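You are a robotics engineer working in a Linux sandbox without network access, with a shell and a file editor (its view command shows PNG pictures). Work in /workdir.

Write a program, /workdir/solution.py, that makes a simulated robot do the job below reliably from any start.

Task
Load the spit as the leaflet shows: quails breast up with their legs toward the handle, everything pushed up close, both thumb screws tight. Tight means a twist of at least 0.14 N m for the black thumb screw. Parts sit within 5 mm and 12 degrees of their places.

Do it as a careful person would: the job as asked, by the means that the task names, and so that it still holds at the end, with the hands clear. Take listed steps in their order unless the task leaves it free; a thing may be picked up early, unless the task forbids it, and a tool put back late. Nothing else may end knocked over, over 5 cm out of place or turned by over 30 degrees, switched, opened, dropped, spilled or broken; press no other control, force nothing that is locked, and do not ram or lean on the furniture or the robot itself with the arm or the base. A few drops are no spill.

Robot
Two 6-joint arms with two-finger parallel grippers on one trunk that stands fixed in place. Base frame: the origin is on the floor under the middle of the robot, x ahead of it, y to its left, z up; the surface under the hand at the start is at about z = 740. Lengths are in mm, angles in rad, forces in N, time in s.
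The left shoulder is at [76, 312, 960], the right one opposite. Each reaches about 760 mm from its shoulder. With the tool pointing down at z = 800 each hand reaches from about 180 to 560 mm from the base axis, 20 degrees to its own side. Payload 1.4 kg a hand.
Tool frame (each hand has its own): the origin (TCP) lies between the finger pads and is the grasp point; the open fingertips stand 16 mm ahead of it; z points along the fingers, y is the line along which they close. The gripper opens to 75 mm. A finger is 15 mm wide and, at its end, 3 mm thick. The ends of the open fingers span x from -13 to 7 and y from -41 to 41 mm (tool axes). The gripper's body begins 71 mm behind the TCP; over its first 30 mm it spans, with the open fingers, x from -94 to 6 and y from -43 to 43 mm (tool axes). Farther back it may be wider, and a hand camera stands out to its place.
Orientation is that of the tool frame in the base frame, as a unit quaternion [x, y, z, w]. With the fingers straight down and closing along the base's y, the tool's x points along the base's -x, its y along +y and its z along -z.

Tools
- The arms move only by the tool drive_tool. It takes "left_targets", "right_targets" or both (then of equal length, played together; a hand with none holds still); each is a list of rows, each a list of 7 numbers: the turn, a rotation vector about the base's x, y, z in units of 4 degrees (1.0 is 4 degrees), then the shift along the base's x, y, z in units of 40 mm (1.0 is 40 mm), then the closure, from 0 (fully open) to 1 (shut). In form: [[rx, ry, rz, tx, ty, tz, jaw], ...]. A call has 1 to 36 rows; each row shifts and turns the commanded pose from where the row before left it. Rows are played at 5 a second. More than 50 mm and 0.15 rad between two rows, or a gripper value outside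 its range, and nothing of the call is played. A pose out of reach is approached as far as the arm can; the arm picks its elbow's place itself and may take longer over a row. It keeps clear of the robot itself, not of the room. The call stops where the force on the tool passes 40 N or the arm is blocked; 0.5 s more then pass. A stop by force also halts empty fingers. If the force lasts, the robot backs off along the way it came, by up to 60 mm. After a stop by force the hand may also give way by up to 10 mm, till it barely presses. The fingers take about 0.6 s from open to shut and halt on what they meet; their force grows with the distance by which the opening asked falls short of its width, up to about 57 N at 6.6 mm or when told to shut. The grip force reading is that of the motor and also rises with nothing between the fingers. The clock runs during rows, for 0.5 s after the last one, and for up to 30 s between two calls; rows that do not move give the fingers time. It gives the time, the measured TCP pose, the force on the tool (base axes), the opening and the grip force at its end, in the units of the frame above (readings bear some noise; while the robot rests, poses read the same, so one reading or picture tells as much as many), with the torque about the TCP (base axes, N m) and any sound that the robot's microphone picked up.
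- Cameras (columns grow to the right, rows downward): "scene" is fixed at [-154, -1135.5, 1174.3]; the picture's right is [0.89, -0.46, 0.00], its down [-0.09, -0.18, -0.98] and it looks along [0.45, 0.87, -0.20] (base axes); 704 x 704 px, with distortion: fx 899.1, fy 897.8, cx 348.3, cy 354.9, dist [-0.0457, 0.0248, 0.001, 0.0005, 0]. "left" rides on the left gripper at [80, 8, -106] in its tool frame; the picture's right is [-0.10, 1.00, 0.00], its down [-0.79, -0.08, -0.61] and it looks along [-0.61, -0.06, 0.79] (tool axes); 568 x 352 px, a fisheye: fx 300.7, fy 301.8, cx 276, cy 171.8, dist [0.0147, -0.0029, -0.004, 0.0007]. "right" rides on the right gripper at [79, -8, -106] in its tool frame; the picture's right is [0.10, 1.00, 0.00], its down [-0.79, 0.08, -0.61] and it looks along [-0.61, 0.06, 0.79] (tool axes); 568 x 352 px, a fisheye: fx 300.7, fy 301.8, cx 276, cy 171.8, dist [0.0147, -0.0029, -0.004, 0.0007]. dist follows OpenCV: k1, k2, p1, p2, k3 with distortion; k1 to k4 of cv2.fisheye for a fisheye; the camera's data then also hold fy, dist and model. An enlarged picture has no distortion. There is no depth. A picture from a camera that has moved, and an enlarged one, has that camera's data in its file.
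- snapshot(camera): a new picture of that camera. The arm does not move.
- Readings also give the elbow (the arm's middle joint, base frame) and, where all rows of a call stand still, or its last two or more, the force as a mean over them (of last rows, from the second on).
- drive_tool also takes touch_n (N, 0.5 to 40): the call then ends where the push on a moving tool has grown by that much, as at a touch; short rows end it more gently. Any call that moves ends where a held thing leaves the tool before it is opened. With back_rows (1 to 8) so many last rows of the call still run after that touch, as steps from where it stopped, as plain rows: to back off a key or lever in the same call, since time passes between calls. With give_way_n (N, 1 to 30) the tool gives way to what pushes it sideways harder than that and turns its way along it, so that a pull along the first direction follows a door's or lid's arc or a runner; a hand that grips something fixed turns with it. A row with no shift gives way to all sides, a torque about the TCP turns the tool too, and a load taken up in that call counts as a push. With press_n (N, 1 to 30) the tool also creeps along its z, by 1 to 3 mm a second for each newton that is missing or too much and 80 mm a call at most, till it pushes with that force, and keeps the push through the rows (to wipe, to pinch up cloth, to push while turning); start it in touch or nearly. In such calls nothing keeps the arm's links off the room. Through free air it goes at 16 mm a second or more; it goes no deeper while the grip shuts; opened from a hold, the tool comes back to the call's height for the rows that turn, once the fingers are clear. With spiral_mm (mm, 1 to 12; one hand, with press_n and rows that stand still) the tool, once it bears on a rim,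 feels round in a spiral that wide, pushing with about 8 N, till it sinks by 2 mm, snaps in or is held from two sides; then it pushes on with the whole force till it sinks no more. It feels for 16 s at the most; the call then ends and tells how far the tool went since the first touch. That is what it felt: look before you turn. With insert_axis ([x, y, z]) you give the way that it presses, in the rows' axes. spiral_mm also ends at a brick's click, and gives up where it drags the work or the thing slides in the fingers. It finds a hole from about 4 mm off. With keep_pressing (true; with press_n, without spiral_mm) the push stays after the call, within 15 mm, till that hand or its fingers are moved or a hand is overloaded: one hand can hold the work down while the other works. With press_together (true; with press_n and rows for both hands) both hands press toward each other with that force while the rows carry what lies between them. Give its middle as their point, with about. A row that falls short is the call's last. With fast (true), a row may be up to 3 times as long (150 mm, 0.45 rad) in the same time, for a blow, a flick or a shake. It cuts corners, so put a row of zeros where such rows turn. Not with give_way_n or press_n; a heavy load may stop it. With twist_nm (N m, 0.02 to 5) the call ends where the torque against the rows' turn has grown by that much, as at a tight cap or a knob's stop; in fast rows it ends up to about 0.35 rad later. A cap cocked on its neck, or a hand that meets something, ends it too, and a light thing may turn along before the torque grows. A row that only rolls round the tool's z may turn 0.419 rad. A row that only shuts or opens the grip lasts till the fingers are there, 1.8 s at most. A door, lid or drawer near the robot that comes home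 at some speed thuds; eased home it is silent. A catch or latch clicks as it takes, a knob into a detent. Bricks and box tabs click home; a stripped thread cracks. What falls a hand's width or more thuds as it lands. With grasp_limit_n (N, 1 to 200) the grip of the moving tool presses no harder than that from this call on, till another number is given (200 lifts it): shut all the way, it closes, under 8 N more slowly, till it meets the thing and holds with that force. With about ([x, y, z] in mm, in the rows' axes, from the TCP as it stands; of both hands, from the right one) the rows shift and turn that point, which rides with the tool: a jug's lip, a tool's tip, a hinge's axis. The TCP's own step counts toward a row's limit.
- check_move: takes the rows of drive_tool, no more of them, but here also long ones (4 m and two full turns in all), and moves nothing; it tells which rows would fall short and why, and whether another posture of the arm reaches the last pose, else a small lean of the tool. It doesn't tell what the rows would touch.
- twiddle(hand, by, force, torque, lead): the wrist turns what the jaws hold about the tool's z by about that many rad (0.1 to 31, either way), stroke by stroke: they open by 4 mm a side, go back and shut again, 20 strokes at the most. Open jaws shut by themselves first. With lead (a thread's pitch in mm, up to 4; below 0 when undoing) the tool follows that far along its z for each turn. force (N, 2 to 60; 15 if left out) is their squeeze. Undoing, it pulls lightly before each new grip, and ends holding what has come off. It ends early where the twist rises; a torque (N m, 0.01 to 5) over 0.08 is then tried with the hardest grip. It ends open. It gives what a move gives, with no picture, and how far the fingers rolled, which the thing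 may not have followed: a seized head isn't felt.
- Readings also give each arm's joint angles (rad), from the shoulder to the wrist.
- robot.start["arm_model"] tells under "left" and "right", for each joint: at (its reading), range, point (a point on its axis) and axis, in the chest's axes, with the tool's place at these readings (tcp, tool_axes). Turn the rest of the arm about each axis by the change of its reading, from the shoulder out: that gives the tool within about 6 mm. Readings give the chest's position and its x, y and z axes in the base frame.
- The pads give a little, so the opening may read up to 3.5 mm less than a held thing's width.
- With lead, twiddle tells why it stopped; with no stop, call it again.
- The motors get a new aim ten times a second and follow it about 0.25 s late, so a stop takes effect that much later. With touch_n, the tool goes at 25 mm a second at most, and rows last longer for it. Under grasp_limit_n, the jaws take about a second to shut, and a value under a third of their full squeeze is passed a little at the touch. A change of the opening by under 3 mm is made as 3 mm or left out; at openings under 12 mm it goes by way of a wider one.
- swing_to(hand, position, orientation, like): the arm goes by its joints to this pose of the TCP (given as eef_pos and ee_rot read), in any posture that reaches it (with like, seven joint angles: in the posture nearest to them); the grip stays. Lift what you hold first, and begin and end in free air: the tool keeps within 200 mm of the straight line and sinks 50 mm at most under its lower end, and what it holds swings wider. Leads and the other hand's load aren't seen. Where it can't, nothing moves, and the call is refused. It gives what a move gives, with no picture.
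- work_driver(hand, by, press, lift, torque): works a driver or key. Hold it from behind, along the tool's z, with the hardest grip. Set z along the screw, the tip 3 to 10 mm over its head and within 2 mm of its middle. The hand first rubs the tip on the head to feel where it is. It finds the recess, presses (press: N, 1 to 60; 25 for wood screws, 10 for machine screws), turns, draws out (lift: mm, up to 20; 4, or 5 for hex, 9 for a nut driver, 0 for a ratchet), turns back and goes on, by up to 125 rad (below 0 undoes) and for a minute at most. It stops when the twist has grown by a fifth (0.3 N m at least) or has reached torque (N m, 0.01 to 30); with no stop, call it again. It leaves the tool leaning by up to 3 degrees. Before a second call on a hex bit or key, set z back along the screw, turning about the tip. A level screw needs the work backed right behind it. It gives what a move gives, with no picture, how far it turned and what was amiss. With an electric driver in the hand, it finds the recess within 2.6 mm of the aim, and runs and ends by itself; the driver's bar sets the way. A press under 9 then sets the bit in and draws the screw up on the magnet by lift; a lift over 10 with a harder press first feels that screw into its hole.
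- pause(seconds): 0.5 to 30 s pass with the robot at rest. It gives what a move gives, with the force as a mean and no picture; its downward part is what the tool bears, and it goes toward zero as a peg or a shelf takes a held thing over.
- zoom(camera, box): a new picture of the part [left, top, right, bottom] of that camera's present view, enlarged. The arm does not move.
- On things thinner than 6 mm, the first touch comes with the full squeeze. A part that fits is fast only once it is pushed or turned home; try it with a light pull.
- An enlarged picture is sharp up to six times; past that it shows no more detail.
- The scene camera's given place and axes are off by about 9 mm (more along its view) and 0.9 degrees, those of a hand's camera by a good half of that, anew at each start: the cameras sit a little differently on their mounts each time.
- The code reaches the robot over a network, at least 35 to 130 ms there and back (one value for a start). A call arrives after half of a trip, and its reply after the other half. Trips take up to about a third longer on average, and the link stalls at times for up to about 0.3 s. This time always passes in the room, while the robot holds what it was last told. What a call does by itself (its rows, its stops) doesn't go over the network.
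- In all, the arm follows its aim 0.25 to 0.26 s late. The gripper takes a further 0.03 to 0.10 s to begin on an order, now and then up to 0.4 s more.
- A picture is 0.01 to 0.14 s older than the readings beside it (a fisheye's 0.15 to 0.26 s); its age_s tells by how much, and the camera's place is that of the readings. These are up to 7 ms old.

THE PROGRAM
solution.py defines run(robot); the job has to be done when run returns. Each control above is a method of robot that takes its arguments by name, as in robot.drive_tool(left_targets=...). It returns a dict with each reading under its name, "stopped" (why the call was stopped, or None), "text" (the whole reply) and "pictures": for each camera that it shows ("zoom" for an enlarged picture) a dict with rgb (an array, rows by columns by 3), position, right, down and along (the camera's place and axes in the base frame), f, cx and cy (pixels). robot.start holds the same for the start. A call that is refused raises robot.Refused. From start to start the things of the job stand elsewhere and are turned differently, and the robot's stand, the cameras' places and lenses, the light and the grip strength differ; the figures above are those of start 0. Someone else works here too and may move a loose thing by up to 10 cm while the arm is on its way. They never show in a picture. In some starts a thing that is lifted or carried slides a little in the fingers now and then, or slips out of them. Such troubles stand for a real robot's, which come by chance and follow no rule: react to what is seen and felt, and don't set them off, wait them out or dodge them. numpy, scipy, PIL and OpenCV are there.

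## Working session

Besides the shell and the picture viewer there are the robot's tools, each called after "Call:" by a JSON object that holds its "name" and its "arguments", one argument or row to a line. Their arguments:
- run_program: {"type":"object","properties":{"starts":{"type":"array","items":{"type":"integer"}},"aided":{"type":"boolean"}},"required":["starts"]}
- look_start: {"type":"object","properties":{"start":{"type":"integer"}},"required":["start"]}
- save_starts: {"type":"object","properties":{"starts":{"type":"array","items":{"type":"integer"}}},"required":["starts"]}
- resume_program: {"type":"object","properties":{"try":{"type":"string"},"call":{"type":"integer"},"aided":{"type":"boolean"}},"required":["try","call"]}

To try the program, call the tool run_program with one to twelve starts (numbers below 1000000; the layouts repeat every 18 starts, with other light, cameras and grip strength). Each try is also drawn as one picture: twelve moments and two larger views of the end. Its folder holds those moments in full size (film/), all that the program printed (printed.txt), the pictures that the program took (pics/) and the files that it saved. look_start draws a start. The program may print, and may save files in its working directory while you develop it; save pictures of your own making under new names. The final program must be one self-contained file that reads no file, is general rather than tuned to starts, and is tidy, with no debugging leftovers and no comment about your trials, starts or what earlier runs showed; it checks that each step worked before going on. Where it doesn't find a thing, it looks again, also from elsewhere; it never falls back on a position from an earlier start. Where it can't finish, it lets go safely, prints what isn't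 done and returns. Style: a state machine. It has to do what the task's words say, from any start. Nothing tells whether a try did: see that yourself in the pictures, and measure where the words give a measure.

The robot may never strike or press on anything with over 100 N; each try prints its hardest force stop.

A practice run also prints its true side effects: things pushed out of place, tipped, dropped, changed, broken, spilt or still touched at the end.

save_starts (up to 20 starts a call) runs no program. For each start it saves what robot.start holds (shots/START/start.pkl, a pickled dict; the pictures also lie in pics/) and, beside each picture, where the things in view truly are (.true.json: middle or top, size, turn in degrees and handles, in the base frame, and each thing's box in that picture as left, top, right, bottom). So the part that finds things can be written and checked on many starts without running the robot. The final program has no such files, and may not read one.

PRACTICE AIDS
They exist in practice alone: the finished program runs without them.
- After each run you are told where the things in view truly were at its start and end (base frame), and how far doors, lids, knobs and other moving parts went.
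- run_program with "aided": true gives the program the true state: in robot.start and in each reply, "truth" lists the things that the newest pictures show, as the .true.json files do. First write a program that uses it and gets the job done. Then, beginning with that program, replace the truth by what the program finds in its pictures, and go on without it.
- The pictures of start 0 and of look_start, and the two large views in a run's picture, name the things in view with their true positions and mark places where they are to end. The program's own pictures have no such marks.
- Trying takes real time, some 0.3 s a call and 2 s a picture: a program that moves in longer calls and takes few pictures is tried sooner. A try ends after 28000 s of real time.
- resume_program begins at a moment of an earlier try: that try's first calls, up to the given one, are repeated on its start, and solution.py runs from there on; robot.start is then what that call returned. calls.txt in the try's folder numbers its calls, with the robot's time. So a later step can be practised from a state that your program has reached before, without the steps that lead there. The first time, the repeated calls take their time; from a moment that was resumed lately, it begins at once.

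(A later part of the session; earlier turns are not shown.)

```bash
cd /workdir && cat src/m_job.py exp_common.py exp9.py; cat build.sh e.py
```

```text
# ---------------------------------------------------------------------------
# The job as a state machine: each state is a method that returns the next state
# ---------------------------------------------------------------------------
class Job(Screwer):
    def __init__(self, robot):
        super().__init__(robot)
        self.views = self.part = self.arm = self.flip = None
        self.robot, self.screws, self.counts = robot, [], collections.Counter()

    @property
    def step(self):
        return LEAFLET_STEPS[len(self.loaded)] if len(self.loaded) < len(LEAFLET_STEPS) else None

    @property
    def fork(self):
        """The end fork that gets the next screw."""
        return [thing for thing in self.loaded if thing.name == "end fork"][len(self.screws)]

    def loose(self, *names):
        return [thing for thing in self.world.named(*names) if thing not in self.loaded + self.screws]

    def finished_world(self):
        world = copy.copy(self.world)
        world.things = world.things + [Thing(step.name, kind_of(step.name).shape, self.slot(step.seat) @ step.flip)
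                                       for step in LEAFLET_STEPS[len(self.loaded):]]
        return world

    def mounts_for(self, name):
        """The grips for the next part of a kind."""
        if name == "screw":
            world = self.finished_world()
            forks = [thing for thing in world.named("end fork") if thing.low[2] > TABLE + 40]
            return self.screw_mounts(world, max(forks, key=lambda fork: fork.place[1] * (-1 if self.screws else 1)))
        return self.rod_mounts(next(step for step in LEAFLET_STEPS[len(self.loaded):] if step.name == name))

    def ways_to_move(self, thing):
        """Grips for carrying a part or, where these are poor, a way to drag it out from under the rod."""
        takes = sorted(itertools.islice(ways_to_take(self.world, self.arms, thing), 24), key=lambda take: take.cost)[:8]
        if thing.name == "quail" or (takes and takes[0].cost < 3.2):
            return takes, None
        outward = -self.rod.T[:3, 1]
        drags = itertools.islice(ways_to_drag(self.world, self.arms, thing, outward), 20)
        return takes, min((drag for drag in drags if not takes or drag.shift @ outward > 30),
                          key=lambda drag: drag.cost, default=None)

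    def transfer(self, thing, mounts):
        """Lays a part where, and how, it can be taken for the spit, or at least drags it nearer."""
        takes, drag = self.ways_to_move(thing)
        if drag:
            self.drag(drag.arm, thing, drag.tool, drag.shift)
        elif takes:
            take, T = plan_transfer(self.world, self.finished_world(), takes, thing, mounts)
            self.lift(take.arm, thing, take.grip)
            self.put_down(take.arm, T)
        else:
            raise Trouble("no hand gets at the %s" % thing.name)

    def gets_shut_in(self, thing):
        """Whether the loaded spit would put a part out of reach."""
        if thing.name == "bearing" or thing.gap(Thing("", ROD, shifted(self.rod.T, -60 * EZ)), 110.0) >= 110:
            return False
        later = self.finished_world()
        return best_mount(later, thing, thing.T, self.mounts_for(thing.name))[0] > 3 and \
            not any(take.cost < 2.7 for take in itertools.islice(ways_to_take(later, self.arms, thing), 12))

    def on_spit(self, T):
        """Whether the part at work, at T, is on the rod or, for a screw, in its boss."""
        if self.part.name == "screw":
            return self.step is None and norm(apply(T, (SCREW_REACH - 4) * EX) - apply(self.fork.T, BOSS_TOP * EZ)) < 3.5
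        s, *aside = self.on_rod(T)[:3, 3]
        return norm(aside) < 16 and s < self.length - 8

    def free_hands(self):
        """Leaves what a hand holds on the spit, or lays it on the table, and draws the hand back."""
        for arm in self.arms:
            if not arm.in_step:
                arm.regain_aim()
            if arm.held and self.on_spit(arm.held_pose):
                self.let_go(arm, 12)
            elif arm.held:
                s, *aside = self.on_rod(arm.held_pose)[:3, 3]
                arm.withdraw(max(self.length + 70 - s, 1) * self.along if norm(aside) < 16 else 12 * EZ)
                takes = [Take(0, arm, Grip(arm.grasp, arm.width, 0, 11))]
                self.put_down(arm, plan_transfer(self.world, self.world, takes, arm.held, self.mounts_for(arm.held.name))[1])
            elif self.world.arm_gap(arm, arm.q) < 10:
                arm.set_fingers(min(max(arm.opening, arm.width + 10), FULL_OPENING))
                arm.withdraw(-APPROACH * arm.tool[:3, 2])

    def set_level(self, quail):
        """Sets a loaded quail back on the middle of the rod."""
        self.arm = self.regrip(quail, LEAFLET_STEPS[self.loaded.index(quail)], UNTURNED)
        self.leave_on_rod(self.arm, UNTURNED, False)

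    def count(self, what, limit):
        """Counts how often something is tried at the present step."""
        key = what, len(self.loaded), len(self.screws)
        self.counts[key] += 1
        if self.counts[key] > limit:
            raise Stuck("too many tries to " + what)
        return self.counts[key]

    def enter(self, state):
        """Runs one state and returns the next."""
        try:
            try:
                return getattr(self, state)()
            except (Trouble, self.robot.Refused) as trouble:
                print("Trouble in state %s: %s" % (state, trouble))
                if isinstance(trouble, Dropped):
                    self.upset.add(self.part.name)
                self.count("recover", 8)
                return "recover"
        except Stuck as reason:
            print("Giving up:", reason)
            return "give_up"

    # -- states
    def survey(self):
        self.views = self.look_round()
        return "find_parts"

    def find_parts(self):
        self.take_stock(self.chart_table(self.views), trusting=True)
        self.views = None
        self.level()
        self.measure_rod()
        return "search" if self.lacking() else "clear"

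    def search(self):
        self.look_again()
        if self.lacking():
            raise Missing("not found: " + ", ".join(self.lacking()))
        return "clear"

    def clear(self):
        """Moves a part that the loaded spit would put out of reach, the nearest first."""
        for thing in sorted(self.loose(*PARTS), key=lambda thing: thing.place[0]) if self.step else ():
            if self.counts[thing] < 5 and self.gets_shut_in(thing) and any(self.ways_to_move(thing)):
                self.part = thing
                self.counts[thing] += 1
                self.observe(thing)
                self.transfer(thing, self.mounts_for(thing.name))
                return "clear"
        return "fetch"

    def fetch(self):
        """Takes the next part with a grip that will do for the spit."""
        if len(self.screws) == 2:
            return "finish"
        name = self.step.name if self.step else "screw"
        mounts = self.mounts_for(name)
        if not mounts:
            raise Trouble("no hand can bring the %s to the spit" % name)
        self.part = part = min(self.loose(name), key=lambda thing: min(best_mount(self.world, thing, thing.T, mounts)[0], 5))
        for patience in (3.5, 4.5, np.inf, np.inf):
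            self.observe(part)
            cost, mount = best_mount(self.world, part, part.T, mounts)
            if cost < patience:
                self.arm, self.flip = mount.arm, mount.flip
                self.lift(self.arm, part, mount.grip)
                self.check_hold(self.arm)
                return "mount" if self.step else "set_screw"
            self.transfer(part, mounts)
        raise Trouble("the %s does not come to lie within reach" % name)

    def mount(self):
        self.thread(self.arm, self.step, self.flip)
        return "advance"

    def advance(self):
        """Takes the held part as far along the rod as this hand can."""
        step, arm = self.step, self.arm
        arrives = self.carry(arm, step, self.flip)
        if arrives and step.name == "quail":
            self.spike(arm, step)
        elif arrives and step.entry:
            self.stab(arm, step, self.flip)
        self.leave_on_rod(arm, self.flip, arrives)
        if step.name in ("quail", "handle"):
            return "inspect"
        return "change_hands" if step.entry and not arrives else "push"

    def change_hands(self):
        self.count("take the part along the rod", 7)
        self.arm = self.regrip(self.part, self.step, self.flip)
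        return "advance"

    def push(self):
        self.push_home(self.part, self.step, self.flip, min(5 * self.count("push the part home", 6), 25))
        return "inspect"

    def inspect(self):
        """Looks where the part sits on the rod and decides what it still needs."""
        step, part = self.step, self.part
        before = self.loaded[-1:] if self.station(part.T) < step.seat + 50 else []
        self.measure_on_rod(before + [part])
        short = self.station(part.T) - step.seat
        if before:
            short -= self.station(before[0].T) - LEAFLET_STEPS[len(self.loaded) - 1].seat
        if before and not self.sits_level(before[0]):
            self.count("level the quail", 4)
            self.set_level(before[0])
            return "inspect"
        if short < 1.7 + 0.6 * self.count("seat the part", 12) and self.sits_level(part):
            self.loaded.append(part)
            return "clear" if self.step else "review"
        return "change_hands" if step.name == "quail" or (step.entry and short > 12) else "push"

    def review(self):
        """Before the screws lock the forks: do all the quails still sit level?"""
        for quail in self.loaded[6:1:-2]:
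            self.measure_on_rod([quail], 4)
            while not self.sits_level(quail):
                self.count("level the quail", 6)
                self.set_level(quail)
                self.measure_on_rod([quail], 4)
        return "fetch"

    def set_screw(self):
        self.insert(self.arm, self.fork, self.flip)
        self.let_go(self.arm, 14)
        return "turn_screw"

    def turn_screw(self):
        self.measure_screw(self.part, self.fork)
        if not self.tighten(self.part, self.fork):
            raise Trouble("the screw does not get tight")
        if self.measure_screw(self.part, self.fork) < LEAD_IN + THREAD_TRAVEL - 1.5:
            raise Trouble("the screw is not all the way in")
        self.screws.append(self.part)
        return "fetch"

    def recover(self):
        """After a trouble: frees the hands and finds out what has become of the part at work."""
        if self.rod is None or self.views:
            return "survey"
        self.free_hands()
        part = self.part
        if part not in self.loose(*PARTS):
            return "search" if self.lacking() else "review" if part in self.loaded[8:] else "clear"
        try:
            if not self.on_spit(part.T):
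                if part.low[2] > TABLE + 15:
                    part.put(settled(part.name, part.T))
                self.observe(part, 3)
                return "clear"
            if self.step:
                self.measure_on_rod([part], 30)
                return "inspect"
            self.measure_screw(part, self.fork)
            return "turn_screw"
        except Missing:
            self.world.things.remove(part)
            self.look_near(part.place)
            return "search" if self.lacking() else "clear"

    def give_up(self):
        for attempt in (self.free_hands, self.lower_and_open, self.finish):
            with contextlib.suppress(Trouble, self.robot.Refused):
                attempt()
        left = [step.name for step in LEAFLET_STEPS[len(self.loaded):]] + ["thumb screw"] * (2 - len(self.screws))
        print("Not done:", ", ".join(left) or "drawing the hands back")

    def lower_and_open(self):
        for arm in self.arms:
            if arm.held:
                arm.slide(arm.tool, -EZ, arm.tool[2, 3] - TABLE, 2.0)
                self.let_go(arm, 12)

    def finish(self):
        for arm in self.arms:
            self.world.travel(arm, PARKED)


def run(robot):
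    job, state = Job(robot), "survey"
    while state:
        state = job.enter(state)

import pickle,time,os,sys,glob,traceback
np.set_printoptions(precision=1,suppress=True,linewidth=220,formatter={'float_kind':lambda x:'%.1f'%x})
def flat(p,yaw): return pose(turn([0,0,yaw]),p)
def show(T): return '%s x%s z%s'%(T[:3,3],np.round(T[:3,0]*57.3,1),np.round(T[:3,2]*57.3,1))
def dif(A,B):
    d=difference(A,B); return 'r%s d%s'%(d[:3]*57.3,d[3:])
def overlay(v,items=()):
    im=v.rgb[...,::-1].copy()
    for shape,T in items:
        for a in edges_in_view(shape,T,v)[1]: cv2.circle(im,tuple(int(x) for x in a*8),8,(0,0,255),-1,cv2.LINE_AA,3)
    return im
def pic(name,v,items=()): cv2.imwrite(name+'.png',overlay(v,items))
def montage(ims,n=3,size=400,name='m.png'):
    m=[cv2.resize(cv2.imread(i) if isinstance(i,str) else i if isinstance(i,np.ndarray) else i.rgb[...,::-1],(size,size)) for i in ims]; m+=[m[0]*0]*(-len(m)%n)
    cv2.imwrite(name,np.vstack([np.hstack(m[i:i+n]) for i in range(0,len(m),n)]))
SPENT=collections.defaultdict(lambda:np.zeros(3)); LOG=[]; ROBOT=[None]
def log(*a):
    r=ROBOT[0]
    with open('log.txt','a') as f: print('%4d'%(r.calls if r else 0),*a,file=f)
class Proxy:
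    def __init__(s,r,calls=0): s.r=r; s.calls=calls; s.start=r.start; s.Refused=r.Refused; s.last=s.read=r.start; s.truth=r.start.get('truth',[]); ROBOT[0]=s
    def __getattr__(s,n):
        f=getattr(s.r,n)
        def g(**k):
            s.calls+=1; t0=time.time(); before=s.last.get('time',0); s.last=f(**k); SPENT[n]+=np.array([1,time.time()-t0,s.last.get('time',before)-before])
            if 'left_width' in s.last: s.read=s.last
            if s.last.get('truth'): s.truth=s.last['truth']
            odd={a:b for a,b in s.last.items() if (a=='stopped' and b) or 'reach' in a or 'sound' in a or 'hear' in a}
            if odd: log('!!',n,str(odd)[:250])
            return s.last
        return g
def save(path,obj):
    class P(pickle.Pickler):
        def persistent_id(s,o):
            if isinstance(o,Proxy): return 'robot'
            if isinstance(o,type) and globals().get(o.__name__) is o: return o.__name__
            if isinstance(o,Shape):
                for k,v in globals().items():
                    if v is o: return k
    with open(path,'wb') as f: P(f,2).dump(obj)
def load_state(path,robot=None):
    class U(pickle.Unpickler):
        def persistent_load(s,p): return robot if p=='robot' else globals()[p]
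    return U(open(path,'rb')).load()
def key_of(r): return '%.1f_%d'%(r['time'],round(sum(r['left_joint angles'])*1e3+sum(r['right_joint angles'])*1e3))
def checkpoint(robot,name,state):
    r=robot.last if 'left_joint angles' in robot.last else robot.pause(seconds=.5)
    save('/workdir/state/%s.pkl'%key_of(r),(robot.calls,state)); log('CHECK',name,'call',robot.calls,'t',r['time'])
def restore(robot):
    p=Proxy(robot)
    if robot.start['time']<1: return p,None
    path='/workdir/state/%s.pkl'%key_of(robot.start)
    if not os.path.exists(path):
        path=min(glob.glob('/workdir/state/*.pkl'),key=lambda f:abs(float(os.path.basename(f).split('_')[0])-robot.start['time'])+.1*abs(int(f[:-4].split('_')[1])-int(key_of(robot.start).split('_')[1]))); print('nearest',path,key_of(robot.start))
    p.calls,state=load_state(path,p); return p,state
TRUE_NAME={'bearing':'bearing','end fork':'end fork','double fork':'double','quail':'raw quail','handle':'handle','screw':'black'}
EEF={0:(248.3,483.6),1:(290.1,418.7),2:(265.7,457.6),3:(290.6,410.6),4:(247.5,479.0),5:(289.2,425.9),6:(303.5,134.8),7:(273.7,456.1),8:(298.5,155.8),9:(308.0,303.0),10:(272.8,440.9),11:(282.5,424.5),12:(270.3,446.4),13:(259.7,461.7),14:(293.0,410.8),15:(295.4,159.8),16:(275.2,447.1),17:(279.7,427.4)}
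def which_start(robot): return next((k for k,p in EEF.items() if norm(np.subtract(robot.start['left_eef_pos'][:2],p))<.3),-1)
def true_of(name,P):
    c=[t for t in ROBOT[0].truth if TRUE_NAME.get(name,name) in t['name']]
    return min(c,key=lambda t:norm(np.array(t['centre'])-P)) if c else None
def true_near(name,P):
    c=[t for t in ROBOT[0].truth if TRUE_NAME.get(name,name) in t['name']] if ROBOT[0] else []
    if not c: return ''
    t=min(c,key=lambda t:norm(np.array(t['centre'])-P)); return 'TRUE %s y%d t%d'%([int(x) for x in t['centre']],t['yaw'],t['tilt'])
def spy():
    G=globals()
    def wrap(owner,name,after):
        f=owner[name] if isinstance(owner,dict) else getattr(owner,name)
        def g(*a,**k):
            t0=time.time(); r=f(*a,**k); after(r,time.time()-t0,*a,**k); return r
        owner.__setitem__(name,g) if isinstance(owner,dict) else setattr(owner,name,g)
    def located(r,dt,name,guesses,shifts,views,spread):
        T,f=r; who=sys._getframe(2).f_code.co_name
        if who not in('fit_at_spot','take_stock') or (len(guesses)<9 and f>.35 and len(views)<4): log(' ',who,name,'%.2f'%f,T[:3,3],'y%.1f'%np.degrees(np.arctan2(T[1,0],T[0,0])),dif(inverse(guesses[len(guesses)//2*(who=='fit_at_spot')])@T,np.eye(4)),true_near(name,T[:3,3]))
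        if len(views)>3: return
        thin=[copy.copy(v) for v in views]
        for v in thin: v.rgb=None; v.blind=np.packbits(v.blind)
        if hasattr(views[0],'call') and (who!='fit_at_spot' or len(guesses)<9): save('f%04d_%s_%s.pkl'%(ROBOT[0].calls,who,name[:2]),dict(name=name,guesses=guesses,shifts=shifts.astype(np.float32),views=thin,spread=spread,T=T,f=f,truth=true_near(name,T[:3,3])))
        if who=='fit_at_spot' and (len(guesses)>9 or f<.4): return
        cv2.imwrite('f%04d_%s.jpg'%(ROBOT[0].calls,who),np.hstack([cv2.resize(overlay(v,[(kind_of(name).shape,T)]),(400,400)) for v in views[:3]]))
    wrap(G,'locate',located)
    wrap(Arm,'_view',lambda v,dt,*a:setattr(v,'call',ROBOT[0].calls))
    wrap(Arm,'slide',lambda r,dt,arm,start,d,dist,limit,*a,**k:log('  slide',arm.name,'%.1f/%.1f'%(r,dist),dif(arm.tool,shifted(start,r*d)),arm.width))
    wrap(Arm,'settle',lambda r,dt,arm,goal,tol=1,*a,**k:log('  settle miss %.1f'%r,dif(arm.tool,goal),sys._getframe(2).f_code.co_name) if r>1.5*tol else 0)
    wrap(Loader,'rod_error',lambda r,dt,*a:log('  rod_error',r))
    wrap(Loader,'sight',lambda r,dt,j,arm,th:log('  sight',show(j.on_rod(arm.held_pose)),'roll %.0f'%(57.3*j.roll(arm.held_pose))))
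    wrap(Loader,'best_reach',lambda r,dt,j,thing,o,s,goal:log('  best_reach',r[0].name,show(r[1].T),'from %.0f to %.0f goal %.0f'%(s,r[2],goal),'%.1fs'%dt))
    wrap(G,'plan_transfer',lambda r,dt,*a:log('  transfer',r[0].arm.name,'c%.1f'%r[0].cost,show(r[0].grip.T),'to',show(r[1]),'%.1fs'%dt))
    wrap(Hands,'take',lambda r,dt,j,arm,thing,o,**k:log('  took',arm.name,thing.name,arm.width,show(o.T)))
    wrap(G,'best_mount',lambda r,dt,*a:log('  best_mount %.1f'%r[0],a[1].name,a[1].place) if sys._getframe(2).f_code.co_name in('fetch','clear') else 0)
    wrap(Finder,'identify',lambda r,dt,j,spot,names,vs:log('  identify',len(vs),spot[:2],len(names),'%.2f %.2f'%r[:2],r[2].name,r[2].place) if r[0]>.4 or len(vs)==3 else 0)
    wrap(Finder,'measure_rod',lambda r,dt,j:log('  rod',show(j.rod.T),j.length))
    wrap(Loader,'measure_on_rod',lambda r,dt,j,ts,*a:[log('  on rod',t.name,show(j.on_rod(t.T)),'roll %.0f'%(57.3*j.roll(t.T)),true_near(t.name,t.place)) for t in ts])
    wrap(Screwer,'measure_screw',lambda r,dt,j,t,f:log('  sunk %.1f'%r,show(t.T),show(f.T),true_near('screw',t.place)))
    wrap(Screwer,'best_swing',lambda r,dt,*a:log('  swing',r[0].name,show(r[1].T),r[2:],'%.1fs'%dt))
    wrap(Screwer,'best_azimuth',lambda r,dt,*a:log('  azimuth',r) if sys._getframe(2).f_code.co_name=='insert' else 0)
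    wrap(Hands,'drag',lambda r,dt,j,arm,t,tool,sh:log('  dragged',t.name,arm.name,show(tool),sh,t.place))
    follow=Arm.follow
    def followed(arm,path,*a,**k):
        b=arm.tool; before=arm.motors; follow(arm,path,*a,**k)
        with open('lag.txt','a') as f: print(ROBOT[0].calls,arm.side,int(k.get('load') is not None or bool(a) or bool(arm.stopped)),int(arm.held is not None),len(path),*('%.4f'%x for x in np.r_[before,arm.motors,arm.aim,arm.way,path[-1],arm.q,arm.strain]),sys._getframe(1).f_code.co_name,sys._getframe(2).f_code.co_name,file=f)
        if 'twist_nm' in k: log('  stroke',dif(arm.tool,b),arm.torque*100,arm.width,arm.stopped)
    Arm.follow=followed
    let_go=Hands.let_go
    def letting(j,arm,spare):
        t=arm.held; up=t.name=='quail' and j.rod and j.on_spit(arm.held_pose)
        log('  let_go',t.name,show(j.on_rod(arm.held_pose)))
        if up and ROBOT[0].truth: ROBOT[0].snapshot(camera=arm.name); log('    before',true_near(t.name,arm.held_pose[:3,3]),'rod',j.rod.place,j.slot(j.station(arm.held_pose))[:3,3])
        let_go(j,arm,spare)
        if up and ROBOT[0].truth: ROBOT[0].snapshot(camera=arm.name); log('    after',true_near(t.name,t.place))
    Hands.let_go=letting
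    trouble=Trouble.__init__
    def troubled(e,*a):
        trouble(e,*a); log('TROUBLE',type(e).__name__,*a,[f.name for f in traceback.extract_stack()[-9:-1] if f.name not in('g','enter','run')])
    Trouble.__init__=troubled
View.__setstate__=lambda s,d:s.__dict__.update({k:v for k,v in d.items() if k not in('_slopes','maps')})

STOP_AT=None; MAX_TROUBLES=4; SHORT=[[272.8, 440.9, 1009.6],[247.5, 479.0, 1010.8],[265.7, 457.6, 1010.6]]; LIMIT=6300
def shorten():
    global LEAFLET_STEPS
    log('SHORT'); del LEAFLET_STEPS[2:7]
    LEAFLET_STEPS[2]=LEAFLET_STEPS[2]._replace(entry=0)
    def push(self):
        if len(self.loaded)==2: return 'inspect'
        self.push_home(self.part,self.step,self.flip,min(5*self.count("push the part home",6),25)); return 'inspect'
    def inspect(self,old=Job.inspect):
        if len(self.loaded)<2: return old(self)
        self.measure_on_rod(self.loaded[2:]+[self.part]); self.loaded.append(self.part); return 'fetch'
    Job.push,Job.inspect=push,inspect
def run(robot):
    spy(); robot,saved=restore(robot)
    job,state=saved or (Job(robot),'survey')
    if not saved: job.short=any(norm(np.subtract(robot.start['left_eef_pos'],p))<.3 for p in SHORT)
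    if job.short: shorten()
    troubles=0; T0=time.time()
    try:
      while state and state!=STOP_AT:
        t0=time.time(); log('STATE',state,job.step.name if job.step else 'screw')
        state=job.enter(state); troubles+=state=='recover'
        if state not in('find_parts','finish',None): checkpoint(robot,'%s (%.0fs)'%(state,time.time()-t0),(job,state))
        if troubles>MAX_TROUBLES or time.time()-T0>LIMIT: print('cut off'); break
    except Exception: print(traceback.format_exc()[-500:]); log(traceback.format_exc())
    finally: log('SPENT %.0f'%(time.time()-T0),time.process_time(),dict(SPENT)); print('loaded',len(job.loaded),'screws',len(job.screws))
#!/bin/bash
# lib.py = library + development helpers; solution.py = that + an experiment file
cd /workdir; cat src/[a-z]_*.py exp_common.py > lib.py; cat lib.py $1 > solution.py; python3 -m py_compile solution.py
import glob
def files(): return sorted(glob.glob('/workdir/src/*.py'))
def sub(a,b,path=None,all=False):
    hits=[f for f in ([path] if path else files()) if a in open(f).read()]
    assert len(hits)==1 or (all and hits),(hits,a[:70])
    for f in hits:
        s=open(f).read(); assert all or s.count(a)==1,('many',a[:70]); open(f,'w').write(s.replace(a,b))
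def cut(a,b,new):
    """replace from a up to (not including) b"""
    hits=[f for f in files() if a in open(f).read()]; assert len(hits)==1,(hits,a[:70])
    s=open(hits[0]).read(); assert s.count(a)==1,('many',a); i=s.index(a); j=s.index(b,i+1) if b else len(s); open(hits[0],'w').write(s[:i]+new+s[j:])
```

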